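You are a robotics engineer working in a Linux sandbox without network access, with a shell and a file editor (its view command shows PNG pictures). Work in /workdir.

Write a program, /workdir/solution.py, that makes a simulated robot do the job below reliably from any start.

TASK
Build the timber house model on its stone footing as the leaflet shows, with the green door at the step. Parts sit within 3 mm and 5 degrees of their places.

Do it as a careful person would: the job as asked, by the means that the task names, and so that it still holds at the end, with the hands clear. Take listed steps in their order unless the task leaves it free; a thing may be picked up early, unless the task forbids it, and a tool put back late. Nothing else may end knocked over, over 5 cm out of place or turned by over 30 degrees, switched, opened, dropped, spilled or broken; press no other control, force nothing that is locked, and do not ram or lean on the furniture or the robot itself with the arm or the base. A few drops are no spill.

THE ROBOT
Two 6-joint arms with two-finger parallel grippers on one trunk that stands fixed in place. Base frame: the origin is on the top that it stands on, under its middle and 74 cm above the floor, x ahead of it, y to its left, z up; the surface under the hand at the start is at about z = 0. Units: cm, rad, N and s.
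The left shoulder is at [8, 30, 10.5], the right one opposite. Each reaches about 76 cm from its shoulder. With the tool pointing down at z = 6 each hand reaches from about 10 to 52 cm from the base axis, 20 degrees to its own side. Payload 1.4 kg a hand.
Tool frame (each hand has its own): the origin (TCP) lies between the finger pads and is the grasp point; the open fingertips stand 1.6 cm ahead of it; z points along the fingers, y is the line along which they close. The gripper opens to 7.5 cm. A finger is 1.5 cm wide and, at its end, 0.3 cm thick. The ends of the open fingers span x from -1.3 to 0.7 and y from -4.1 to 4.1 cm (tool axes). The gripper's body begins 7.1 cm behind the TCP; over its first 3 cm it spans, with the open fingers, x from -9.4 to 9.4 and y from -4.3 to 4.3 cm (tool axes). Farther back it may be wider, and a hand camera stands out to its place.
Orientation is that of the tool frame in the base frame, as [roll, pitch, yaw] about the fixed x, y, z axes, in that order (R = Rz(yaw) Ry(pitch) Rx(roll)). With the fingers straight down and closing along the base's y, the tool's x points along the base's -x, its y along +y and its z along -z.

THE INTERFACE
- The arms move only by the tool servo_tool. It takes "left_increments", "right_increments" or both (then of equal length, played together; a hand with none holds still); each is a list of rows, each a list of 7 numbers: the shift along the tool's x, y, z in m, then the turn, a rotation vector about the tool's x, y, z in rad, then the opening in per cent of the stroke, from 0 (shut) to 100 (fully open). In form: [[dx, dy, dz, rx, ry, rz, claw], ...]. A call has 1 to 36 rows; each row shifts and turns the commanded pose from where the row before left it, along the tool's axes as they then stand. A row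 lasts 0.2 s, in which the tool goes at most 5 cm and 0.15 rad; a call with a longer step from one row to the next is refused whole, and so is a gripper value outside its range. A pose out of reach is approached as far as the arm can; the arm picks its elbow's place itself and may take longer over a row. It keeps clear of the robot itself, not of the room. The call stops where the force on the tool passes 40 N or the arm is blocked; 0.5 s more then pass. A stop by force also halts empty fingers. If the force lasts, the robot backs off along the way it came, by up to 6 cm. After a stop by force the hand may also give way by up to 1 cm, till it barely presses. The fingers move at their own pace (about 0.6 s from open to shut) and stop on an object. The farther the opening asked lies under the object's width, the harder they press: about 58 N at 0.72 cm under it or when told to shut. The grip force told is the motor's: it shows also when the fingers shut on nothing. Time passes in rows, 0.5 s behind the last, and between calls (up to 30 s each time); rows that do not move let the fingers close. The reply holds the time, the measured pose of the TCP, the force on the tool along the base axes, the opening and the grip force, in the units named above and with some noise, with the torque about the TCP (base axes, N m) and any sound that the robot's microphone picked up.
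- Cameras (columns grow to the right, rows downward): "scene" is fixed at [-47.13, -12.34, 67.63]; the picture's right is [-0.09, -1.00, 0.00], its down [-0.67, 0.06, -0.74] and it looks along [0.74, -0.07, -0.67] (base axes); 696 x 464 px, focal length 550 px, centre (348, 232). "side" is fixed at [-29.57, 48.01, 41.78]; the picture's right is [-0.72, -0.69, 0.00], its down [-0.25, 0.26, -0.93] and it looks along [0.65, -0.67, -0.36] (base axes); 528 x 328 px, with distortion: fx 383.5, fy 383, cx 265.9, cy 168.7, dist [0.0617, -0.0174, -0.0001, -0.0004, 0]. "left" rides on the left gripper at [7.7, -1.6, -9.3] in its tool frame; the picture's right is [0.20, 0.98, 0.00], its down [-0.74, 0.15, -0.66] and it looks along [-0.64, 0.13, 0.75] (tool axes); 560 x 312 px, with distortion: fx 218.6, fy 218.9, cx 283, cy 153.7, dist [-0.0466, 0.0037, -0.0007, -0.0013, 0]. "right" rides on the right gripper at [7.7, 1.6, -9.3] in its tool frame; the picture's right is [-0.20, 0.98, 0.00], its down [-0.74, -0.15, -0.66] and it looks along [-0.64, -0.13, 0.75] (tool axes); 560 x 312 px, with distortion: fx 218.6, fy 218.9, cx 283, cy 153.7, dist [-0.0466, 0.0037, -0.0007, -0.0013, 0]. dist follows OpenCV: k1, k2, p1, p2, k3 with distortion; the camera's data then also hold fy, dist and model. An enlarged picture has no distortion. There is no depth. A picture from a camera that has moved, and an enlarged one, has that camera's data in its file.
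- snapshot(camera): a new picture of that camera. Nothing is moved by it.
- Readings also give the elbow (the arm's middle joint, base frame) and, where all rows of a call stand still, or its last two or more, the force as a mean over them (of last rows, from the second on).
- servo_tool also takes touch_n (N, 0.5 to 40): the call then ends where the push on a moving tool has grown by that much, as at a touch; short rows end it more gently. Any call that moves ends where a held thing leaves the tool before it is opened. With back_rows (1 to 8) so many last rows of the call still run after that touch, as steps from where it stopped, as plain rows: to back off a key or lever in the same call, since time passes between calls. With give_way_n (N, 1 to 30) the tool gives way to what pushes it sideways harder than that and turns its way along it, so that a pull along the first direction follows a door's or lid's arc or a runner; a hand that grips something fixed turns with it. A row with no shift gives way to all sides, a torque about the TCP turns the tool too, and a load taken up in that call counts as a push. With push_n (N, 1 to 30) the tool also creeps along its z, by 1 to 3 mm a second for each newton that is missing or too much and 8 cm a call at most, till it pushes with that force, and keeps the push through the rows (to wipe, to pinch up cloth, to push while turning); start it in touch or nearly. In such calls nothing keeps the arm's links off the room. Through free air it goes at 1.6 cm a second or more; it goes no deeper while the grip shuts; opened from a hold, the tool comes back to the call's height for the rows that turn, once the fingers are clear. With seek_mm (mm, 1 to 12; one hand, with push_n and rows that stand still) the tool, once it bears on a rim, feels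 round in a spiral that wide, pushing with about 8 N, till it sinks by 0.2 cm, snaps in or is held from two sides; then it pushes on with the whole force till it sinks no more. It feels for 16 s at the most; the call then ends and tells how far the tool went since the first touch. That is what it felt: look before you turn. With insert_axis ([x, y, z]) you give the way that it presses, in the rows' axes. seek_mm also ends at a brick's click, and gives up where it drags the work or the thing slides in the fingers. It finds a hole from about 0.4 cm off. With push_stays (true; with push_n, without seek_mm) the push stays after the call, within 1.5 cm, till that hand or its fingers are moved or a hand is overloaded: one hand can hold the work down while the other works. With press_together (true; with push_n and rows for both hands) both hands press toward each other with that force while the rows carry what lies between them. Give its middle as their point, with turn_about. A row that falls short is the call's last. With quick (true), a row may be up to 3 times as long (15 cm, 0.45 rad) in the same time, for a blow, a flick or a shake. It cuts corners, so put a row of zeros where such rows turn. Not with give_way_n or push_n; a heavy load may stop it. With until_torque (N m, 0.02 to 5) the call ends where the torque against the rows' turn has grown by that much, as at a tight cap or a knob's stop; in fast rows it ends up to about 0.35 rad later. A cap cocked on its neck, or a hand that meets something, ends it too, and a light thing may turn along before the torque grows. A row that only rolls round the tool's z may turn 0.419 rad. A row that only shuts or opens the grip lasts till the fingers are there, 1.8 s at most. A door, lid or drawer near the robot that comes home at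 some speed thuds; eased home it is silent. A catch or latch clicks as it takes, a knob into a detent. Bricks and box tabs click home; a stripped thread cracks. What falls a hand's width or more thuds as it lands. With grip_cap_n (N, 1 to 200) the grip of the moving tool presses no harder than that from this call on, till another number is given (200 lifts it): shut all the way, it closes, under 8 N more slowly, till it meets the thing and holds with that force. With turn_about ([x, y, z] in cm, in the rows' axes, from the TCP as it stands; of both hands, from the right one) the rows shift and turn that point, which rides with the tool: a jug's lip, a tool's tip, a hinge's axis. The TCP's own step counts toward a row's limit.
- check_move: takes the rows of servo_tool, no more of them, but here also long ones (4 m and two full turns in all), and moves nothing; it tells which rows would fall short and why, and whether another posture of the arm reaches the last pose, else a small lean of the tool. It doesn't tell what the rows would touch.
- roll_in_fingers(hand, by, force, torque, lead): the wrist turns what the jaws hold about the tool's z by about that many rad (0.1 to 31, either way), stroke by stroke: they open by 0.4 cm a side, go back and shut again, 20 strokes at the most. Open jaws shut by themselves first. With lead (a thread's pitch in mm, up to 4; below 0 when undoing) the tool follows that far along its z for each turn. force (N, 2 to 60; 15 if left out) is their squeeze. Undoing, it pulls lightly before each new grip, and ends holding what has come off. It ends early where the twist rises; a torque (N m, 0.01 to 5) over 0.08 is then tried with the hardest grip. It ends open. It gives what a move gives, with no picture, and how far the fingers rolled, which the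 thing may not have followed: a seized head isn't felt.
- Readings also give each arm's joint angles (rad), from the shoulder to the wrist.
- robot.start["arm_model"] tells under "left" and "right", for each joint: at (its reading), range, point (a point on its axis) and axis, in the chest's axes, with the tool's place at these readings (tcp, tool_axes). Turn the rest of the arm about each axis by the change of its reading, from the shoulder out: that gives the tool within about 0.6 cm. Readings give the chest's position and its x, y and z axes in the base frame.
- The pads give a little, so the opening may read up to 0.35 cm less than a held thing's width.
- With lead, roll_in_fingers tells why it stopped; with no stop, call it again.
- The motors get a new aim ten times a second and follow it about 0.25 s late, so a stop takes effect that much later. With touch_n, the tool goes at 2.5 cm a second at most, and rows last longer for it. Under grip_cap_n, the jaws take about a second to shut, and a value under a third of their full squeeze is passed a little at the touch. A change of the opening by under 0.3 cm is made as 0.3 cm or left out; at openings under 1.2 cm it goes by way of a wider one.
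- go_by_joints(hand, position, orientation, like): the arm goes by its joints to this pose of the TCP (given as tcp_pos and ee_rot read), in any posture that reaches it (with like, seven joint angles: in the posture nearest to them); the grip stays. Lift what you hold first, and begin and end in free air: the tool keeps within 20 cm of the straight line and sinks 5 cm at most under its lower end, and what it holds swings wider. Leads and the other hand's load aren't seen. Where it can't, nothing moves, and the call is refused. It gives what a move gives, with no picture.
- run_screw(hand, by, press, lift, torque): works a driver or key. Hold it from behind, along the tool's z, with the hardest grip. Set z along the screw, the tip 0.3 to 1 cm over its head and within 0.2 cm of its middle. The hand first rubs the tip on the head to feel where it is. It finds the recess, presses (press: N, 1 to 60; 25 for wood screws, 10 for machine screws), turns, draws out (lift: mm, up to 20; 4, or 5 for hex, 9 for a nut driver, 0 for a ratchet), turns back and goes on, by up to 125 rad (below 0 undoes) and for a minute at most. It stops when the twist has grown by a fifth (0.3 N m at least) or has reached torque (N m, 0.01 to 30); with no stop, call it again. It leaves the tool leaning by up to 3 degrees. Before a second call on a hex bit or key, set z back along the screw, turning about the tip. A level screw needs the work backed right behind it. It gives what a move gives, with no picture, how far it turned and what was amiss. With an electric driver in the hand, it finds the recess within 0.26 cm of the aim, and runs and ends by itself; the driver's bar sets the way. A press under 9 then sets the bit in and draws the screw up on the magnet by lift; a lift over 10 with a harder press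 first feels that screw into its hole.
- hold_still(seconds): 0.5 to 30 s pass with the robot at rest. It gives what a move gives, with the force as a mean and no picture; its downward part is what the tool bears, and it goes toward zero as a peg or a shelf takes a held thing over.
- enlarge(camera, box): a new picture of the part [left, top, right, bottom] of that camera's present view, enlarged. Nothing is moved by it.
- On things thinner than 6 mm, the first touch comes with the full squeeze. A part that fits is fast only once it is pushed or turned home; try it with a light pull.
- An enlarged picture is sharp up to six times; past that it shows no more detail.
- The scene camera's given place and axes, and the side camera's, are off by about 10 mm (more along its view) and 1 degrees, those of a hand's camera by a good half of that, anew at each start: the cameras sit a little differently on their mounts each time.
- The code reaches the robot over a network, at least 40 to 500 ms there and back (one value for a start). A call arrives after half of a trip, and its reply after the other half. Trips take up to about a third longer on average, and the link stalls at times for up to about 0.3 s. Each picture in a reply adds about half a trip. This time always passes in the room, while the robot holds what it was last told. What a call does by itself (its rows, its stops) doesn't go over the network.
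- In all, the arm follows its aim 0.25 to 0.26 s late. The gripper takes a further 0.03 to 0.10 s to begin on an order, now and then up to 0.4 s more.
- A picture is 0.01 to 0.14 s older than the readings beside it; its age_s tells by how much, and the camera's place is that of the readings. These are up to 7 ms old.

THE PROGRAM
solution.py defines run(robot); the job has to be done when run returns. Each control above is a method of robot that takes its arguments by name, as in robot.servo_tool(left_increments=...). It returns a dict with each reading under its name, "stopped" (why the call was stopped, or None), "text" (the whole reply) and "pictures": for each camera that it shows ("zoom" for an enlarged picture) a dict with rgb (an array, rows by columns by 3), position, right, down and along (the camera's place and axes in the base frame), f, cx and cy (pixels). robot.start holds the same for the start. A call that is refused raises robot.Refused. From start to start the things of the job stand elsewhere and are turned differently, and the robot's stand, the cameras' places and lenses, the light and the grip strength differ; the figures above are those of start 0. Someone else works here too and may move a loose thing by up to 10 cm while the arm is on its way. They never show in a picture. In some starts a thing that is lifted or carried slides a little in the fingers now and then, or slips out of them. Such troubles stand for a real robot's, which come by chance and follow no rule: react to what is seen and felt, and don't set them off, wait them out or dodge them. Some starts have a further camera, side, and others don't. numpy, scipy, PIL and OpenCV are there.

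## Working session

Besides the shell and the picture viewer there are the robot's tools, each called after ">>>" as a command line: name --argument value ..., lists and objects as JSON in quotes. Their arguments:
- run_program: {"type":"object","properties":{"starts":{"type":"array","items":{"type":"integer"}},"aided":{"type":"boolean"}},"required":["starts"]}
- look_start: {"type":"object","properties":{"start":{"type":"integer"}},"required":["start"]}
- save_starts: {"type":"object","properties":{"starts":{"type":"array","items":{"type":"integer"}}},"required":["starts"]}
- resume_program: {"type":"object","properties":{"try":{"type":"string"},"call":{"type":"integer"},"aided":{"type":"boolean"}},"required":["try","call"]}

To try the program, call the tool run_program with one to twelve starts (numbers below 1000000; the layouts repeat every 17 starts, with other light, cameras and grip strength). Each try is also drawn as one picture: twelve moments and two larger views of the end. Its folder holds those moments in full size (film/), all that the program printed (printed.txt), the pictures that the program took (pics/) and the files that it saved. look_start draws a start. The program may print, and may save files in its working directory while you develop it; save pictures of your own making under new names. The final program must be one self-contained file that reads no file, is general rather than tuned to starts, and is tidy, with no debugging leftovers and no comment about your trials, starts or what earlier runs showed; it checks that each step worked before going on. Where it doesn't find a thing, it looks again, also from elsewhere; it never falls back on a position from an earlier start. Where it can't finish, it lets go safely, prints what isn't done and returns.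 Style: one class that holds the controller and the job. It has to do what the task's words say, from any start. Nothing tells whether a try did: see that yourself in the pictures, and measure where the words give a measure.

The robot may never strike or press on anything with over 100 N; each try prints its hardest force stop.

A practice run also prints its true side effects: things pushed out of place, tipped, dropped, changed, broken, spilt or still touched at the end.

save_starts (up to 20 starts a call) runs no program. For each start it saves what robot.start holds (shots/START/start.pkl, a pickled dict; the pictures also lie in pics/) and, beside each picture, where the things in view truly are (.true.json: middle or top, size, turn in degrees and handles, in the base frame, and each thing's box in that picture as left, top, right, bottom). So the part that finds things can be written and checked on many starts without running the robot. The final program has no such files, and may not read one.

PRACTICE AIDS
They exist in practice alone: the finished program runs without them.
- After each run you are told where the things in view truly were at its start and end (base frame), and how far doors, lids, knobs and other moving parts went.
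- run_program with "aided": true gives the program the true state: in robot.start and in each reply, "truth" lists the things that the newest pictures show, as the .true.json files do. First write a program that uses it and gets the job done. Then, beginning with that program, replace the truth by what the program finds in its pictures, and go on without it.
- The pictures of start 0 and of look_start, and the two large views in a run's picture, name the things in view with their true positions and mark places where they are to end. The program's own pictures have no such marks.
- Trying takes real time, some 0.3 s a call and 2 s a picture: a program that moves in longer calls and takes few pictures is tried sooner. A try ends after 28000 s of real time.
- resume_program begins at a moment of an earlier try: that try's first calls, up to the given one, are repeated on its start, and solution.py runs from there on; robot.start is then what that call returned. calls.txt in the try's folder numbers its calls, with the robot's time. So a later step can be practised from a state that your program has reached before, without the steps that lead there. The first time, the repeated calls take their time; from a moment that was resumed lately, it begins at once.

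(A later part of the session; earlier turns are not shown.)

```bash
cd /workdir; cat src/b_pic.py src/c_filter.py
```

```text
# ---------------------------------------------------------------- pictures

def paint_table(sheen=0):
    """How well each colour, in steps of four, fits each paint under so much white sheen (below zero: shade)."""
    colours = np.stack(np.meshgrid(*[np.arange(2, 256, 4.0) - sheen] * 3, indexing="ij"), -1).reshape(-1, 3)
    size = np.linalg.norm(colours, axis=1)
    fits = []
    for hue, least, most, tolerance in PAINTS:
        brightness = np.clip(colours @ hue / np.dot(hue, hue), least, most)
        miss = np.linalg.norm(colours - np.outer(brightness, hue), axis=1)
        fits.append(np.exp(-0.5 * (miss / (4 + tolerance * size)) ** 2))
    return np.stack(fits, -1).astype(np.float32)


PAINT_FIT = paint_table()
GLOSSY_FIT = np.max([PAINT_FIT] + [0.3 * paint_table(sheen) for sheen in (-12, 25, 50, 80)], axis=0)
RIVALRY = [0.3, 0.3, 0.3, 0.3, 0.3, 0, 0, 1]  # how much a fit to each paint speaks against the others
PAINT_SHARE = PAINT_FIT ** 2 / (0.7 * PAINT_FIT ** 2 + 0.01 + (PAINT_FIT ** 2 @ RIVALRY)[:, None])
REACH = 24                                    # how far from an expected edge it is sought, px
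OFFSETS = np.arange(-REACH, REACH + 0.1, 0.5)


def colour_index(rgb):
    level = np.clip(rgb, 0, 255).astype(np.int32) >> 2
    return (level[..., 0] << 12) + (level[..., 1] << 6) + level[..., 2]


def project(view, points):
    return view.centre + view.focal * points[..., :2] / np.maximum(points[..., 2:], 0.1)


def rays_through(view, pixels):
    return np.c_[(pixels - view.centre) / view.focal, np.ones(len(pixels))]


def in_sight(view, points, border=3):
    """Which points (camera frame) are in the picture and not behind the robot."""
    pixels = project(view, points)
    size = np.array(view.rgb.shape[1::-1])
    within = (points[..., 2] > 2) & (pixels > border).all(-1) & (pixels < size - 1 - border).all(-1)
    column, row = np.moveaxis(np.clip(pixels, 0, size - 1).astype(int), -1, 0)
    return within & (view.robot_depth[row, column] > points[..., 2])


def ball_depths(view, balls):
    """A picture of how near the balls (camera frame) come."""
    depth = np.full(view.rgb.shape[:2], 1e3, np.float32)
    for ball in balls[np.argsort(-balls[:, 2])]:
        centre, radius = ball[:3], ball[3]
        pixel = project(view, centre)
        if centre[2] > radius + 1 and np.abs(pixel).max() < 3000:
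            size = view.focal * radius * np.linalg.norm(centre) / centre[2] ** 2 + 2
            cv2.circle(depth, pixel.astype(int), int(size), float(centre[2] - radius - 1.5), -1)
    return depth


def edge_points(view, scene, wanted, coarse):
    """Points on those edges of the wanted things of a scene (camera frame) that should show clearly."""
    found = []
    for index in wanted:
        shape, pose = scene[index]
        points = apply(pose, shape.points)
        stride = int(max(1, 4 * coarse * points[:, 2].mean() / (0.25 * view.focal)))
        pick = np.arange(0, len(points), stride)
        pick = pick[in_sight(view, points[pick])]
        found.append(np.c_[points[pick], shape.ways[pick] @ pose[:3, :3].T, shape.steps[pick] * stride,
                           shape.lengths[pick], np.full(len(pick), index)])
    found = np.vstack(found)
    found = found[cast(scene, found[:, :3] / found[:, 2:3]).depth > found[:, 2] - 0.04]
    points, ways, steps, lengths = found[:, :3], found[:, 3:6], found[:, 6], found[:, 7]
    pixels = project(view, points)
    runs = (project(view, points + 0.01 * ways) - pixels) * 100
    normals = unit(runs)[:, ::-1] * [-1, 1]
    sides = [cast(scene, rays_through(view, pixels + gap * coarse * normals)) for gap in (-2.2, -0.4, 0.4, 2.2)]

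    def alike(a, b):
        smooth = ((a.normal * b.normal).sum(1) > 0.5) & (np.abs(a.depth - b.depth) < 1)
        return (a.paint == b.paint) & (smooth | (a.paint < 0))

    keep = alike(*sides[:2]) & alike(*sides[2:]) & ~alike(*sides[1:3])
    weights = np.minimum(2 * steps / np.clip(lengths, 0.8, 5),
                         np.minimum(steps * np.linalg.norm(runs, axis=1) / (8 * coarse), 0.7))
    return Record(points=points[keep], pixels=pixels[keep], normals=normals[keep], weights=weights[keep],
                  paints=np.c_[sides[1].paint, sides[2].paint][keep], thing=found[keep, 8].astype(int))


def edge_profiles(view, edges, coarse):
    """Across each edge point: how like that edge each place looks, where colours step, and if there is light."""
    image = view.rgb.astype(np.float32)
    if coarse > 1:
        image = cv2.GaussianBlur(image, (0, 0), 0.6 * coarse)
    line = edges.pixels[:, None] + coarse * OFFSETS[:, None] * edges.normals[:, None]
    colours = 0
    for aside in (-1.5, 0, 1.5):
        places = (line + aside * coarse * edges.normals[:, None, ::-1] * [1, -1]).astype(np.float32)
        colours += cv2.remap(image, places, None, cv2.INTER_CUBIC, borderMode=cv2.BORDER_REPLICATE) / 3
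    slope = 2 * np.linalg.norm(gaussian_filter1d(colours, 2, axis=1, order=1, mode="nearest"), axis=2)
    likeness = np.minimum(slope / (2.5 + 0.05 * colours.max(2)), 1) ** 2
    index = colour_index(colours)
    for side, way in ((0, -1), (1, 1)):
        own, other = edges.paints[:, side, None], edges.paints[:, 1 - side, None]
        fit = np.where(own >= 0, GLOSSY_FIT[index, own], 1 - 0.7 * PAINT_FIT[index, other] * (other != WHITE))
        beside = np.clip(np.arange(len(OFFSETS)) + way * np.array([[3], [6]]), 0, len(OFFSETS) - 1)
        likeness *= 0.1 + 0.9 * np.sqrt(fit[:, beside].max(1))
    before, after = np.roll(slope, 1, 1), np.roll(slope, -1, 1)
    peaks = (slope >= before) & (slope > after)
    peaks[:, [0, -1]] = False
    fraction = 0.5 * (before - after) / np.minimum(before - 2 * slope + after, -1e-6)
    lit = np.clip((colours[:, np.abs(OFFSETS) < 4].max((1, 2)) - 20) / 20, 0, 1)
    return likeness * peaks, OFFSETS + 0.5 * np.clip(fraction, -1, 1), lit


def best_shifts(modes, likeness, weights, random):
    """Random search for the mix of modes (px per spread) that lays the most points on their edges."""
    rows = np.arange(len(modes))[:, None]
    mean, spread = np.zeros(modes.shape[1]), np.eye(modes.shape[1]) * 1.2
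    for _ in range(9):
        tries = mean[:, None] + spread @ random.normal(size=(len(mean), 500))
        blur = np.clip(0.3 * np.sqrt(((modes @ spread) ** 2).sum(1).mean()), 0.8, 4)
        wide = gaussian_filter1d(maximum_filter1d(likeness, int(2 * blur) * 2 + 1, axis=1), 2 * blur, axis=1)
        column = np.clip((modes @ tries + REACH) * 2 + 0.5, 0, len(OFFSETS) - 1).astype(int)
        best = tries[:, np.argsort(0.5 * (tries ** 2).sum(0) - 2 * weights @ wide[rows, column])[:30]]
        mean = best.mean(1)
        spread = np.linalg.cholesky(0.7 * np.atleast_2d(np.cov(best)) + 0.2 * spread @ spread.T)
    return mean


def paint_evidence(view, paint, scene):
    """For each pixel, how likely it shows this paint and whether it counts: it doesn't on the known scene."""
    grey = (PAINT_FIT[colour_index(view.rgb), GREY] > 0.5) & (view.rgb.min(-1) > 60) & (view.robot_depth > 900)
    table = np.median(np.vstack([view.rgb[grey], [120] * 3]), axis=0)
    index = colour_index(view.rgb * (table.mean() / table))
    if paint == WHITE:  # white is told from the grey table by its brightness alone
        brighter = np.log(view.rgb.mean(-1) / table.mean() + 0.01)
        share = np.sqrt(PAINT_FIT[index, GREY]) * np.clip(0.3 + 1.5 * brighter, 0, 1)
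        share = cv2.morphologyEx(share, cv2.MORPH_CLOSE, np.ones((15, 15)))  # print and holes count as white
    else:
        share = PAINT_SHARE[index, paint]
    evidence = np.dstack([share, np.ones_like(share)]).astype(np.float32)
    for shape, pose in scene:
        for corners, _ in shape.solids:
            corners = apply(pose, corners)
            if corners[:, 2].min() > 1:
                cv2.fillConvexPoly(evidence, cv2.convexHull(project(view, corners).round().astype(np.int32)), (0, 0))
    return evidence


def unexplained(view, scene, paints):
    """At half size: how near the known things and the robot come, and for each paint what they leave of it.

    That is how likely each pixel shows the paint, or nan where a known thing may show it.
    """
    rows, columns = np.indices(view.rgb.shape[:2])[:, ::2, ::2]
    known = cast(scene, rays_through(view, np.c_[columns.ravel(), rows.ravel()]))
    shares = np.zeros((len(PAINTS), *rows.shape), np.float32)
    for paint in paints:
        same = maximum_filter(known.paint.reshape(rows.shape) == paint, 3)
        shares[paint] = np.where(same, np.nan, cv2.blur(paint_evidence(view, paint, [])[..., 0], (3, 3))[::2, ::2])
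    return np.minimum(known.depth.reshape(rows.shape), view.robot_depth[::2, ::2]), shares


def level_cuts(scene, cell):
    """Level cuts through things as (height, paint, kernel): positive in that paint, negative around it."""
    solids = [(apply(pose, corners), paint) for shape, pose in scene for corners, paint in shape.solids]
    radius = max(np.linalg.norm(corners[:, :2], axis=1).max() for corners, _ in solids)
    size = 2 * int((radius + 2) / cell) + 1
    y, x = (np.mgrid[:3 * size, :3 * size].reshape(2, -1) - 1.5 * size + 0.5) * cell / 3
    top = cast([(shape, shift(z=-900) @ pose) for shape, pose in scene], np.c_[x, y, np.full(len(x), -900)] / 900)
    cuts, contrast = [], 0.75 if radius > 20 else 1
    for paint in set(top.paint) - {-1, GREY}:
        heights = np.hstack([corners[:, 2] for corners, own in solids if own == paint])
        for height in np.linspace(heights.max() - 0.3, heights.min() + 0.3, min(1 + int(np.ptp(heights) / 2.2), 4)):
            area = ((top.paint == paint) & (top.depth < 900 - height)).reshape(size, 3, size, 3).mean((1, 3))
            if area.any():
                around = maximum_filter(area > 0, 2 * int(1.5 / cell) + 3) & ~maximum_filter(area > 0.4, 3)
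                weight = min(np.sqrt(area.sum()) * cell, 6)
                cuts.append((height, paint, weight * (area / area.sum() - contrast * around / around.sum())))
    total = sum(kernel.clip(0).sum() for _, _, kernel in cuts)
    return [(height, paint, (kernel / total).astype(np.float32)) for height, paint, kernel in cuts]


# ---------------------------------------------------------------- the builder

# Spreads of a pose: x, y, z in cm, then turns about these axes.
ON_TABLE = np.array([0.5, 0.5, 0.002, 1e-4, 1e-4, 0.1])
IN_SLOT = np.array([0.4, 0.03, 0.01, 0.01, 0.001, 0.008])
IN_HAND = np.array([0.15, 0.03, 0.15, 0.012, 0.03, 0.012])
SLID = np.array([0.35, 0.04, 0.35, 0.015, 0.09, 0.015])
SET_DOWN = np.array([0.1, 0.1, 0.1, 0.015, 0.015, 0.02])
ASKEW = np.array([0.3, 0.3, 0.3, 0.07, 0.07, 0.07])
FALLING = np.array([5, 5, 2, 1, 1, 1])
NOWHERE = shift(z=-500)
STOCK = {"footing": 1, "roof": 1, "plate": 2, "ridge beam": 1, "leaflet": 1, "end wall": 2, "window wall": 1,
         "door wall": 1, "gable": 2, "post": 4, "chimney": 1}
SURE = 8  # support from the edges that leaves no doubt of a find


class HouseBuilder:
    def __init__(self, robot):
        self.robot = robot
        self.mishaps = (RuntimeError, ValueError, robot.Refused)
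        self.random = np.random.default_rng(0)
        self.cov = np.zeros((0, 0))
        self.things = []
        self.troubles = 0  # since the last move that went well
        self.attempts = []  # the arm and the tool's pose of each move that failed since a part was last put in
        self.stances = []  # those of earlier views that are still in use
        self.arms = [self.make_arm("left", 1), self.make_arm("right", -1)]
        self.cameras = {arm.name: arm for arm in self.arms}
        for name in sorted(set(robot.start["pictures"]) & {"scene", "side"}):
            picture = robot.start["pictures"][name]
            self.cameras[name] = Record(
                name=name, errors=np.zeros(6), at=self.add_states([1, 1, 2, 0.018, 0.018, 0.018]), lens=picture,
                mount=frame([picture[axis] for axis in ("right", "down", "along")], picture["position"]))
        self.fixed = list(self.cameras.values())[2:]
        self.take_readings(robot.start, fresh=True)
        self.headroom = -np.inf  # the hands stay this high while things are sought
        self.shyness = 0  # how much farther than usual an arm keeps from the other
        self.spread = 49  # how far from the footing the parts are sought
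        self.expect_upright = True  # on its side, a plate is easily taken for the ridge beam
        self.surveyed = False
        self.unlearned = self.belief()
        self.mark_bounds()

    def make_arm(self, name, side):
        expected, spread = np.concatenate(ARM_ERRORS, axis=1)
        mount = frame([[0.203 * side, 0.979, 0], [-0.739, 0.153 * side, -0.657], [-0.643, 0.134 * side, 0.754]],
                      (7.7, -1.6 * side, -9.3))
        return Record(name=name, side=side, shoulder=shift(6, 30 * side, 10.5), mount=mount, errors=expected,
                      at=self.add_states(spread), lens=self.robot.start["pictures"][name], claw=100, held=None,
                      grasp=None, stance=None, leads=[], sinks=[0], way=UP)

    # ------------------------------------------------------------ what is known, and how well

    def add_states(self, spread):
        at = slice(len(self.cov), len(self.cov) + len(spread))
        self.cov = block_diag(self.cov, np.diag(np.square(spread)))
        return at

    def add_thing(self, kind, pose=NOWHERE, spread=ON_TABLE):
        thing = Record(kind=kind, shape=SHAPES[kind], at=self.add_states(spread), sure=True, step=None, spots=[],
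                       stray=False, grooves=np.zeros(2))
        self.things.append(thing)
        self.attach(thing, None, pose, spread)
        return thing

    def remove(self, item):
        """Strike a thing or a kept stance from the filter."""
        self.things = [t for t in self.things if t is not item]
        self.stances = [s for s in self.stances if s is not item]
        self.cov = np.delete(np.delete(self.cov, item.at, 0), item.at, 1)
        for later in self.things + self.stances:
            if later.at.start > item.at.start:
                later.at = slice(later.at.start - 6, later.at.stop - 6)

    def keep(self, view):
        """Keep a view for use after its arm has moved on: it gets small errors of its own."""
        view.stance = Record(**vars(view.stance), errors=np.zeros(6), at=self.add_states([0.12] * 3 + [0.003] * 3))
        self.stances.append(view.stance)
        return view

    def discard(self, views):
        for view in views:
            if view.stance:
                self.remove(view.stance)

    def attach(self, thing, parent, pose, spread):
        """From now on the thing goes with the parent: the table (None), another thing or an arm."""
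        thing.parent, thing.local, thing.spread = parent, pose, spread
        thing.pivot = shift(*TIP) if hasattr(parent, "shoulder") else shift(*pose[:3, 3])
        self.cov[thing.at, :] = self.cov[:, thing.at] = 0
        self.doubt(thing, spread)

    def doubt(self, thing, spread):
        self.cov[thing.at, thing.at] += np.diag(np.square(spread))

    def belief(self):
        return (self.cov.copy(), [(c, c.errors.copy()) for c in [*self.cameras.values(), *self.stances]],
                [(t, vars(t).copy()) for t in self.things])

    def restore(self, belief):
        self.cov = belief[0].copy()
        for camera, errors in belief[1]:
            camera.errors = errors.copy()
        for thing, fields in belief[2]:
            vars(thing).update(fields)

    def correct(self, change):
        for camera in [*self.cameras.values(), *self.stances]:
            camera.errors = camera.errors + change[camera.at]
        for thing in self.things:
            thing.local = thing.pivot @ from_twist(change[thing.at]) @ inv(thing.pivot) @ thing.local

    def take_readings(self, reply, fresh=False):
        """Note how the arms stand; fresh, where that is also what they are told to hold."""
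        for arm in self.arms:
            pose = shift(*reply[arm.name + "_tcp_pos"])
            pose[:3, :3] = Rotation.from_euler("xyz", reply[arm.name + "_ee_rot"]).as_matrix()
            read = inverse(inv(arm.shoulder) @ pose)
            if fresh is True or fresh is arm:
                arm.aim, arm.command = read, forward(read)
            if arm.stance:
                self.forget(arm, np.abs(read - arm.stance.read).max() / 0.15)
            arm.stance = Record(read=read, torque=gravity_torques(read), gap=reply[arm.name + "_finger_gap"],
                                lag=np.clip(read - arm.aim, -1.3 * FRICTION, 1.3 * FRICTION))
            arm.force = np.array(reply[arm.name + "_force"])

    def forget(self, arm, amount):
        """The small errors that follow no rule change as the arm moves."""
        rest, kept = np.arange(18, 24), np.exp(-amount)
        arm.errors[rest] *= kept
        rest += arm.at.start
        self.cov[rest, :] *= kept
        self.cov[:, rest] *= kept
        self.cov[rest, rest] += (1 - kept ** 2) * np.square(ARM_ERRORS[3][1])

    def shoulder(self, arm):
        return arm.shoulder @ from_twist(arm.errors[24:30])

    def angles(self, arm, stance=None):
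        """The true joint angles."""
        stance = stance or arm.stance
        zero, sag, play, rest = arm.errors[:24].reshape(4, 6)
        return stance.read + zero + sag * stance.torque + play * stance.lag + rest

    def locate(self, item, stance=None):
        """The pose of a thing or an arm's tool, and its twist for each of the filter's numbers."""
        slopes = np.zeros((6, len(self.cov)))
        if item is None:
            return np.eye(4), slopes
        if hasattr(item, "shoulder"):
            stance, shoulder = stance or item.stance, self.shoulder(item)
            links = shoulder @ link_poses(self.angles(item, stance))
            axes = links[range(6), :3, JOINT_AXES]
            twists = np.vstack([np.cross(links[:, :3, 3], axes).T, axes.T])
            slopes[:, item.at][:, :30] = np.hstack([twists, twists * stance.torque, twists * stance.lag, twists,
                                                    adjoint(shoulder)])
            return links[5] @ TCP, slopes
        pose, slopes = self.locate(item.parent)
        slopes[:, item.at] = adjoint(pose @ item.pivot)
        return pose @ item.local, slopes

    def pose(self, item):
        return self.locate(item)[0]

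    def viewpoint(self, camera, stance=None):
        pose, slopes = self.locate(camera if hasattr(camera, "shoulder") else None, stance)
        pose = pose @ camera.mount @ from_twist(camera.errors[-6:])
        slopes[:, camera.at][:, -6:] = adjoint(pose)
        if hasattr(stance, "errors"):
            pose = pose @ from_twist(stance.errors)
            slopes[:, stance.at] = adjoint(pose)
        return pose, slopes

    def vagueness(self, slopes, point):
        """The spread along each axis of a point that moves with these slopes."""
        moves = slopes[:3] + np.cross(slopes[3:].T, point).T
        return np.sqrt(((moves @ self.cov) * moves).sum(1))

    def held(self):
        return [arm.held for arm in self.arms if arm.held]

    def all_but(self, things):
        return [thing for thing in self.things if not any(thing is other for other in things)]

    def scene(self, without=(), seen_from=np.eye(4)):
        return [(thing.shape, inv(seen_from) @ self.pose(thing)) for thing in self.all_but(without)]

    def hand_balls(self, arm, gap):
        lens = arm.mount @ from_twist(arm.errors[-6:]) @ [0, 0, -1.2, 1]
        finger = FINGER_BALLS + [0, gap / 2, 0, 0]
        return np.vstack([finger, finger * [1, -1, 1, 1], [*lens[:3], 2.1], HAND_BALLS])

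    def balls(self, arm, angles, gap):
        """Centres and radii of the balls that make up an arm, fingers first."""
        links = self.shoulder(arm) @ link_poses(angles)
        groups = [(links[..., 5, :, :] @ TCP, self.hand_balls(arm, gap))]
        groups += [(links[..., k, :, :], np.array(LINK_BALLS[k])) for k in range(4, -1, -1)]
        return (np.concatenate([apply(pose, balls[:, :3]) for pose, balls in groups], -2),
                np.concatenate([balls[:, 3] for _, balls in groups]))

    def standing_balls(self, arm):
        return np.column_stack(self.balls(arm, self.angles(arm), arm.stance.gap))

    # ------------------------------------------------------------ seeing

    def make_view(self, camera, picture, balls=None):
        view = Record(camera=camera, stance=getattr(camera, "stance", None), rgb=picture["rgb"],
                      focal=picture["f"], centre=np.array([picture["cx"], picture["cy"]]) - 0.5)
        if balls is None:
            balls = np.vstack([STAND_BALLS] + [self.standing_balls(arm) for arm in self.arms])
        balls[:, :3] = apply(inv(self.viewpoint(camera)[0]), balls[:, :3])
        view.robot_depth = ball_depths(view, balls)
        return view

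    def pixel_slopes(self, view, points, directions, owners):
        """How points (camera frame) of things move in the picture along directions, for each filter number."""
        pose, own = self.viewpoint(view.camera, view.stance)
        push = np.c_[directions, -(directions * points[:, :2]).sum(1) / points[:, 2]] * view.focal / points[:, 2:]
        push = push @ pose[:3, :3].T
        wrench = np.c_[push, np.cross(apply(pose, points), push)]
        slopes = np.zeros((len(points), len(self.cov)))
        for index in set(owners):
            slopes[owners == index] = wrench[owners == index] @ (self.locate(self.things[index])[1] - own)
        return slopes

    def evidence(self, view, wanted, cov):
        """The edges of the wanted things in a view, at a scale that suits the doubt."""
        pose = self.viewpoint(view.camera, view.stance)[0]
        scene = self.scene(seen_from=pose)
        coarse = 1.0
        while True:
            edges = edge_points(view, scene, wanted, coarse)
            if len(edges.points) < 4:
                return None
            slopes = self.pixel_slopes(view, edges.points, edges.normals, edges.thing) / coarse
            doubt = np.percentile(np.sqrt(((slopes @ cov) * slopes).sum(1)), 90)
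            if doubt < 0.4 * REACH or coarse > 1:
                break
            coarse = min(doubt / (0.35 * REACH), 4)
        likeness, places, lit = edge_profiles(view, edges, coarse)
        grounded = (apply(pose, edges.points)[:, 2] < 0.15) & (edges.paints.min(1) < 0)
        noise = 0.35 ** 2 + (0.012 * view.focal / coarse / edges.points[:, 2]) ** 2
        plain = edges.paints[:, 0] != edges.paints[:, 1]
        return Record(slopes=slopes, likeness=likeness, places=places, thing=edges.thing,
                      weights=edges.weights * np.where(grounded, 0.3, 1), noise=noise * np.where(grounded, 4, 1),
                      telling=lit * np.where(plain, 1, 0.4), coarse=np.full(len(slopes), coarse))

    def fit(self, views, things=None):
        """Fit the things and the cameras to the views.

        Each thing is left with .shown, how much of its edges should show, and .match, the share that does.
        """
        wanted = [k for k, t in enumerate(self.things) if things is None or any(t is w for w in things)]
        for index in wanted:
            self.things[index].shown = self.things[index].match = 0.0
        prior, cov, moved = inv(self.cov), self.cov, np.zeros(len(self.cov))
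        for attempt in range(5):
            found = [e for e in (self.evidence(view, wanted, cov) for view in views) if e]
            if not found:
                return
            edges = Record(**{key: np.concatenate([vars(e)[key] for e in found]) for key in vars(found[0])})
            step = self.search(edges, cov)
            rows = np.arange(len(edges.slopes))
            for gate in (2.5, 1.8, 1.3, 1.1, 1.1):
                gate = gate * np.sqrt(edges.noise + 0.88)
                misses = edges.places - (edges.slopes @ step)[:, None]
                scores = edges.likeness * np.exp(-0.5 * (misses / gate[:, None]) ** 2)
                nearest = scores.argmax(1)
                weights = edges.weights * scores[rows, nearest] / edges.noise
                weights /= 1 + misses[rows, nearest] ** 2 / (4 * edges.noise)
                gained = edges.slopes.T @ (weights[:, None] * edges.slopes)
                step = np.linalg.solve(prior + gained,
                                       edges.slopes.T @ (weights * edges.places[rows, nearest]) - prior @ moved)
            self.correct(step)
            moved += step
            cov = inv(prior + gained / 4)
            if np.abs(edges.slopes @ step).max() < 3 and edges.coarse.max() == 1:
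                break
        cov = inv(prior + gained)
        self.cov = (cov + cov.T) / 2
        hits = [np.minimum(2 * (edges.likeness * np.exp(-0.5 * ((misses - aside) / gate[:, None]) ** 2)).max(1), 1)
                for aside in (0, -10, -5, 5, 10)]
        chance = 0.8 * np.mean(hits[1:], axis=0)
        for index in wanted:
            weights = edges.weights * edges.telling * (edges.thing == index)
            thing = self.things[index]
            thing.shown = weights @ (1 - chance)
            thing.match = weights @ (hits[0] - chance) / max(thing.shown, 1e-6)

    def search(self, edges, cov):
        """A first guess at the correction, where the doubt spans more than a pixel or so."""
        root = np.linalg.cholesky((cov + cov.T) / 2)
        pick = slice(None, None, 1 + len(edges.slopes) // 500)
        modes, weights = edges.slopes[pick] @ root, edges.weights[pick] * pick.step
        power, ways = np.linalg.eigh(modes.T @ (weights[:, None] * modes))
        ways = ways[:, power > 15][:, -14:]
        if not ways.size:
            return np.zeros(len(cov))
        return root @ ways @ best_shifts(modes @ ways, edges.likeness[pick], weights, self.random)
```

```bash
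cd /workdir; grep -n FOUND runs/041_start146/log.txt | cut -c1-520; sed -n '/FOUND/,/PLAN 11 /p' runs/041_start146/log.txt | grep -E "PLAN|doubt|REVIEW|study|->|^post|TURNED|released" | cut -c1-150; echo; sed -n '/REVIEW post/,/PLAN 12 post place right -5.3/p' runs/041_start187/log.txt | grep -v -E "steered|\[d" | cut -c1-150;  echo; sed -n '/PLAN 3 ridge beam place/,/PLAN 2/p' runs/041_start148/log.txt | grep -v -E "steered|\[d" | cut -c1-150
```

```text
67:FOUND [('footing', [35.2, 16.3]), ('roof', [46.4, -22.5]), ('plate', [21.8, -6.4]), ('plate', [14.2, -0.4]), ('ridge beam', [28.1, -8.8]), ('leaflet', [59.4, 15.3]), ('rack', [35.8, 45.4]), ('end wall', [36.1, 37.2]), ('window wall', [35.9, 42.7]), ('end wall', [35.7, 48.2]), ('door wall', [35.4, 53.7]), ('gable', [37.0, -8.1]), ('gable', [37.1, -1.8]), ('post', [27.7, 33.6]), ('post', [21.7, 35.1]), ('post', [27.2, 41.9]), ('post', [27.2, 41.9]), ('chimney', [17.6, -22.3])]
PLAN 15 post pick left 6.1 [27.2 41.9  0. ] direct 
   doubt [('post', 61, 0.01)]
   TURNED [1.85 0.51]
PLAN 15 post place left 3.9 [27.1 41.9 11.4] direct 
   doubt [('post', 22, -0.0)]
   doubt [('post', 22, 0.0)]
   doubt [('post', 22, -0.01)]
   doubt [('post', 22, 0.01)]
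   doubt [('post', 22, 0.01)]
   released [ 0.    0.04 -0.    0.   -0.   -0.01] 75.3 0.96
REVIEW post [27.3 41.9  0. ]
   study post 2 [] -0.07
post [(0.07, [17.5, 44.1])]
   study post 3 [] -0.07
post [(0.07, [28.3, 37.1]), (0.07, [30.3, 37.1]), (0.07, [17.9, 44.1])]
post [(0.17, [13.1, 46.5]), (0.17, [10.8, 49.8]), (0.09, [16.8, 42.8]), (0.07, [15.5, 43.7])]
   study post 2 27.5 0.94
   -> True [11.7 47.2 -0. ] [ 0. -0.  1.]
PLAN 14 post pick left 7.9 [11.7 47.2 -0. ] direct 
PLAN 14 post place left 3.7 [11.7 47.1  6.5] direct 
   released [ 0.02  0.01 -0.    0.    0.   -0.  ] 71.7 0.94
PLAN 13 post pick left 8.2 [21.8 35.1  0. ] direct 
PLAN 13 post place left 3.9 [21.6 35.   6.7] direct 
   released [ 0.01 -0.01  0.01 -0.   -0.   -0.  ] 82.5 0.93
PLAN 12 post pick left 8.0 [27.8 33.6  0. ] direct 
PLAN 12 post place left 3.8 [27.5 33.5  6.7] direct 
   released [-0.03  0.03  0.01 -0.    0.   -0.01] 68.2 0.96
PLAN 11 window wall pick left 7.8 [36.1 42.6  0.6] direct 

REVIEW post [ -3.5 -17.    1. ]
   study post 2 18.7 0.91
      grooves [1.78 0.51]
   study post 3 27.8 0.91
      grooves [2.76 0.51]
   study post 4 35.7 0.91
      grooves [3.   0.51]
   -> True [ -3.5 -17.    1. ] [-1. -0.  0.]
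PLAN 12 post pick right -2.9 [ -3.5 -17.    1. ] [25. 19.  1.] 
   approach 0 [0. 0. 0.] True
   hover 23.2 0.66
   hover 13.6 0.41
   hover 12.6 0.46
   picked 0.04 1.95 [0. 0. 1.]
=== call 314 clock 579 cpu 213
PLAN 12 post place right -5.3 [ -3.5 -17.2   4.4] [25. 19.  1.] 

PLAN 3 ridge beam place right 3.0 [31.  -8.5  5.5] direct 
   misfit [0.63 3.87 2.27] 66.6 0.94 [ 0.6 -0.8 -0.2]
   misfit [0.11 1.95 0.52] 70.1 0.92 [2.2 1.3 0.9]
   misfit [0.19 1.18 0.47] 65.6 0.9 [2.5 2.8 1.7]
   misfit [0.35 1.   1.69] 69.2 0.91 [2.2 1.  1.8]
TROUBLE the ridge beam does not go in
=== call 846 clock 1264 cpu 298
PLAN 3 ridge beam place right 0.1 [40.3 14.6 16.4] direct 
   misfit [0.16 3.93 0.61] 67.7 0.93 [-1.7 -2.2 -1.2]
   misfit [0.1  2.13 0.5 ] 69.6 0.93 [1.5 1.5 1.1]
   misfit [0.17 1.2  0.44] 65.4 0.93 [1.9 1.5 1.8]
   misfit [0.41 1.05 1.94] 63.4 0.89 [1.6 1.3 2.2]
TROUBLE the ridge beam does not go in
=== call 879 clock 1304 cpu 305
PLAN 3 ridge beam place right -1.9 [40.4 14.6 16.4] [13.  7.  0.] 
   misfit [0.34 2.65 0.7 ] 70.0 0.85 [ 0.5  0.9 -1.5]
   misfit [0.02 0.35 0.31] 73.7 0.84 [0.6 0.1 0. ]
   misfit [ 0.11 -0.02  0.4 ] 65.2 0.86 [0.6 0.3 2.4]
   released [-0.02  0.1  -0.   -0.   -0.   -0.  ] 78.8 0.85
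=== call 907 clock 1337 cpu 313
PLAN 3 ridge beam pick left 6.8 [13.1  6.6 -0. ] direct 
   approach 0 [0. 0. 0.] True
   hover 23.1 0.89
   hover 11.9 0.9
   hover 11.8 0.87
   picked -0.2 1.14 [0. 0. 1.]
=== call 924 clock 1366 cpu 317
PLAN 3 ridge beam place left 2.8 [13.1  6.8  6. ] direct 
   doubt [('ridge beam', 14, 0.24)]
   follow -2.9 (np.float64(8.7), array([ 0.04,  0.  ,  0.5 ,  0.01, -0.01,  0.  ]))
   misfit [0.27 3.25 2.09] 51.5 0.92 [-1.3  0.5 -1.6]
   misfit [0.19 2.04 0.45] 52.1 0.94 [-1.6  0.6 -0.7]
   misfit [0.05 2.29 0.2 ] 52.3 0.92 [-0.3 -0.5  0.5]
   misfit [0.12 1.05 0.34] 50.5 0.91 [ 2.  -0.3  0. ]
   misfit [0.11 0.01 0.2 ] 43.2 0.94 [ 2.2 -0.2  1.9]
   released [-0.04  0.1  -0.03  0.    0.    0.  ] 74.8 0.92
=== call 966 clock 1422 cpu 328
PLAN 2 roof pick right 5.4 [ 48.2 -21.7   0. ] direct 
```

```bash
cd /workdir; sed -n '/=== call 314/,/PLAN 11 /p' runs/041_start187/log.txt | grep -v -E "steered|\[d" | cut -c1-175 | head -40; sed -n '/PLAN 9 end wall place/,/PLAN 8/p' runs/041_start185/log.txt | grep -v -E "steered|\[d" | cut -c1-150; grep -n -A12 "^post \[" runs/041_start146/log.txt | sed -n '1,40p' | cut -c1-170
```

```text
=== call 314 clock 579 cpu 213
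PLAN 12 post place right -5.3 [ -3.5 -17.2   4.4] [25. 19.  1.] 
   misfit [0.47 2.86 0.68] 84.2 0.95 [-0.9 -2.5 -1.5]
   misfit [0.09 0.26 0.18] 77.2 0.94 [-1.5 -4.5 -0.4]
   misfit [0.06 0.01 0.08] 62.2 0.93 [-0.1  0.1  1. ]
   released [-0.    0.04 -0.03  0.   -0.    0.  ] 78.5 0.94
=== call 340 clock 634 cpu 244
PLAN 12 post pick left 0.9 [24.5 19.2  1. ] [  0. -14.   0.] 
   approach 0 [0. 0. 0.] False
   hover 24.8 0.96
   hover 15.1 0.97
   hover 12.4 0.95
   picked 0.02 0.58 [0. 0. 1.]
=== call 357 clock 679 cpu 267
PLAN 12 post place left -1.9 [24.5 19.2  4.3] [  0. -14.   0.] 
   misfit [0.2  3.23 0.72] 44.7 0.94 [ 0.2  0.5 -0.5]
   misfit [0.09 0.3  0.38] 38.0 0.8 [-0.5  0.1  1.2]
   misfit [ 0.08 -0.05  0.39] 33.1 0.77 [0.6 0.3 1.3]
   released [ 0.   -0.11 -0.   -0.   -0.   -0.01] 70.4 0.91
=== call 383 clock 734 cpu 289
PLAN 12 post pick right 7.8 [  0.2 -14.1  -0. ] direct 
   approach 0 [0. 0. 0.] True
   hover 18.0 0.86
   hover 24.7 0.92
   hover 23.7 0.92
   picked -0.14 1.95 [0. 0. 1.]
=== call 399 clock 762 cpu 296
PLAN 12 post place right 3.9 [  0.3 -14.4   5.2] direct 
   misfit [0.25 3.18 0.44] 50.4 0.92 [-0.6 -0.2  0.7]
   misfit [0.06 1.25 0.26] 42.7 0.9 [0.8 1.  0.8]
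   misfit [0.04 0.39 0.22] 22.6 0.9 [-0.8  1.   0. ]
   misfit [ 0.04 -0.01  0.23] 22.2 0.88 [ 0.1 -0.2  2.6]
   released [ 0.04 -0.01 -0.   -0.    0.    0.  ] 86.9 0.93
=== call 430 clock 796 cpu 303
PLAN 11 window wall pick left 7.5 [9.9 6.7 0.6] direct 
PLAN 9 end wall place left -10.4 [39.9 15.4  4.1] direct 
   misfit [ 0.45 10.8   0.39] 43.7 0.94 [-0.2  2.7 -0.7]
   misfit [0.14 8.96 0.31] 48.0 0.95 [ 1.2 -2.9  0.8]
   misfit [0.03 9.01 0.17] 46.1 0.93 [ 1.2 -2.   0.6]
   misfit [0.02 6.9  0.18] 40.3 0.91 [ 1.2 -2.1  0.8]
   misfit [0.06 5.62 0.34] 34.8 0.94 [ 2.5 -4.2  1.2]
   misfit [0.06 4.55 0.46] 29.5 0.9 [ 1.2 -2.9  0.7]
   misfit [0.11 0.02 0.7 ] 8.4 0.41 [ 0.2 -2.1  3.9]
   released [ 0.09 -0.01  0.01 -0.    0.    0.  ] 34.6 0.7
=== call 542 clock 788 cpu 315
PLAN 8 door wall pick left 7.3 [44.  31.4  0.6] direct 
29:post [(0.36, [27.8, 33.6]), (0.33, [21.8, 34.8]), (0.32, [27.2, 31.5]), (0.31, [8.4, 54.5]), (0.3, [30.2, 46.9]), (0.3, [26.8, 40.3]), (0.3, [27.0, 42.0]), (0.29, [6.0
30-       [27.8 33.6  0. ] (20.3, [(40.9, 0.95)])
31:post [(0.33, [21.9, 34.8]), (0.32, [30.2, 46.9]), (0.31, [8.4, 54.5]), (0.31, [26.8, 40.3]), (0.3, [27.1, 42.0]), (0.29, [6.0, 60.5]), (0.27, [11.5, 46.8]), (0.19, [9.
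32-       [21.9 34.8  0. ] (21.3, [(57.9, 0.82)])
33:post [(0.34, [26.8, 40.3]), (0.32, [27.1, 42.0]), (0.31, [8.4, 54.6]), (0.29, [6.0, 60.6]), (0.27, [11.5, 46.8]), (0.19, [9.5, 52.0]), (0.18, [80.4, -7.2]), (0.14, [76
34-       [26.8 40.3  1. ] (4.4, [(16.7, 0.71)])
35-          (8.9, [(26.0, 0.79)])
36:post [(0.31, [8.4, 54.6]), (0.29, [6.0, 60.6]), (0.27, [11.4, 46.9]), (0.19, [9.4, 52.1]), (0.18, [80.3, -7.1]), (0.17, [27.0, 42.5]), (0.14, [76.2, -7.1]), (0.13, [28
37-       [ 8.4 54.6  1. ] (-0.3, [(2.1, 0.31)])
38-       [ 6.  60.6  1. ] (0.7, [(1.5, 0.94)])
39-       [11.4 46.9  0. ] (3.4, [(7.0, 0.93)])
40-       [ 9.4 52.1  0. ] (0.5, [(6.2, 0.53)])
41-       [80.3 -7.1  1. ] (-2.9, [(12.0, 0.21)])
42-       [27.  42.5  0. ] (10.2, [(22.7, 0.9)])
43-chimney [(0.21, [17.8, -22.3]), (0.12, [30.6, 57.7]), (0.09, [9.8, 0.9]), (0.09, [46.6, 11.3]), (0.08, [-9.8, -1.1]), (0.08, [7.0, 26.9]), (0.08, [2.2, -19.5]), (0.08,
44-       [ 17.8 -22.3   0. ] (13.0, [(25.6, 0.96)])
45-      [d1] 
46-   study post 2 24.1 0.92
47-      grooves [1.56 0.73]
48-      [d2] 
--
55:post [(0.1, [26.5, 41.6]), (0.08, [31.7, 40.7])]
56-      [d4] 
57-       [26.5 41.6  0. ] (9.4, [(23.0, 0.86)])
58-      [d5] 
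59-   study post 4 28.1 0.92
60-      grooves [0. 0.]
61-      [d6] 
62-   study post 2 12.6 0.99
63-      grooves [1. 0.]
64-      [d7] 
65-   study post 3 19.0 0.87
66-      grooves [0.88 0.89]
67-FOUND [('footing', [35.2, 16.3]), ('roof', [46.4, -22.5]), ('plate', [21.8, -6.4]), ('plate', [14.2, -0.4]), ('ridge beam', [28.1, -8.8]), ('leaflet', [59.4, 15.3]), (
--
106:post [(0.07, [17.5, 44.1])]
107-      [d19] 
108-       [17.5 44.1  0. ] (-2.6, [(8.4, 0.14)])
109-      [d20] 
110-       [34.6 54.8  2.8] (-1.8, [(10.4, 0.28)])
```

```bash
cd /workdir && ls && wc -l src/* && cat mkfinal && cat mk && grep -n "def try_out" -A60 src/e_find.py
```

```text
dev.py
ed.py
exp
lg
mk
mkfinal
mont.py
pics
py
runs
shots
show
solution.py
src
start0
sumdrop
v
   575 src/a_math.py
   181 src/b_pic.py
   301 src/c_filter.py
   259 src/d_move.py
   522 src/e_find.py
   200 src/f_plan.py
   308 src/g_job.py
  2346 total
#!/bin/bash
cd /workdir; cat src/*.py exp/fin.py | grep -v '# DEBUG' > solution.py; python3 -c "import ast;ast.parse(open('solution.py').read())"; awk 'length>120{print FILENAME": "FNR" "length}' solution.py
#!/bin/bash
cd /workdir; cat src/*.py exp/dbg.py > solution.py; [ -n "$1" ] && cat exp/$1.py >> solution.py; python3 -m pyflakes solution.py 2>/dev/null; python3 -c "import ast;ast.parse(open('solution.py').read())"
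222:    def try_out(self, thing, guesses, views, spread=ON_TABLE, parent=None):
223-        """Take that one of the guesses at a thing, (kind, pose), which the views bear out best.
224-
225-        Returns (support, pose) for each guess, the best first, or nothing where none holds.
226-        """
227-        before, outcomes = self.belief(), []
228-        for kind, pose in guesses:
229-            thing.kind, thing.shape = kind, SHAPES[kind]
230-            self.attach(thing, parent, pose, spread)
231-            self.fit(views, self.family(thing))
232-            outcomes.append((sum(t.shown * (t.match - 0.45) for t in self.family(thing)), thing.local, self.belief()))
233-            self.restore(before)
234-        outcomes.sort(key=lambda outcome: -outcome[0])
235-        self.last = outcomes and (round(float(outcomes[0][0]), 1), [(round(float(f['shown']), 1), round(float(f['match']), 2)) for t, f in outcomes[0][2][2] if t is thing])  # DEBUG
236-        if not outcomes or outcomes[0][0] < 1:
237-            return []
238-        self.restore(outcomes[0][2])
239-        return [outcome[:2] for outcome in outcomes]
240-
241-    def seek(self, thing, views, near, reach, rivals=()):
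242-        """Look for a thing on the table by its paints, check the likeliest places by its edges, give the support."""
243-        kind, middle = thing.kind, [*thing.shape.middle, 1]
244-        spread = ON_TABLE * [*[max(1, thing.shape.radius / 8)] * 2, 1, 1, 1, 1]
245-        group = [(member.shape, inv(self.pose(thing)) @ self.pose(member)) for member in self.family(thing)]
246-        rests = [np.eye(4)] + ([] if self.expect_upright and kind != "post" else fallen_rests(kind))
247-        found = self.candidates(group, views, rests, 8, near, reach, self.family(thing))
248-        print(thing.kind, [(round(float(s),2), p[:2,3].round(1).tolist()) for s,p in found])  # DEBUG
249-        if kind == "leaflet":  # white walls mislead; a leaflet is apt to stand near the work and face it
250-            found += [(0, self.pose(self.things[0]) @ turn(2, bearing * DEG) @ shift(y=away))
251-                      for bearing in sorted(range(-90, 91, 10), key=abs) for away in (21, 26)]
252-        before, best, most = self.belief(), None, 0
253-        while found:
254-            here = [np.linalg.norm((pose - found[0][1]) @ middle) < 3.5 for _, pose in found]
255-            guesses = [(name, turned) for (_, pose), close in zip(found, here) if close
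256-                       for name in (kind, *rivals) for turned in lookalikes(kind, pose)]
257-            found = [candidate for candidate, close in zip(found, here) if not close]
258-            support = self.try_hard(thing, guesses, views, spread)
259-            if support > most:
260-                most, best = support, self.belief()
261-                if support >= SURE and (kind in PARTS or thing.match > 0.85):
262-                    break
263-            self.restore(before)
264-        self.restore(best or before)
265-        thing.support = most  # DEBUG
266-        return most
267-
268-    def try_hard(self, thing, guesses, views, spread):
269-        """Try out the guesses, and more round the best where only some of its edges have caught."""
270-        before = self.belief()
271-        outcomes = self.try_out(thing, guesses, views, spread)
272-        print('      ', guesses[0][1][:3, 3].round(1), self.last)  # DEBUG
273-        if outcomes and thing.match < 0.8:
274-            kind, pose = thing.kind, thing.local
275-            nudges = np.vstack([np.zeros(6), 2 * spread * self.random.normal(size=(8, 6))])
276-            self.restore(before)
277-            outcomes = self.try_out(thing, [(kind, nudged(pose, nudge)) for nudge in nudges], views, spread)
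278-            print('         ', self.last)  # DEBUG
279-        return outcomes[0][0] if outcomes else 0
280-
281-    def seek_anyhow(self, thing, views, near, reach):
282-        """Look for a thing on the table, and for a part that has been handled also leaning or lying on others."""
```

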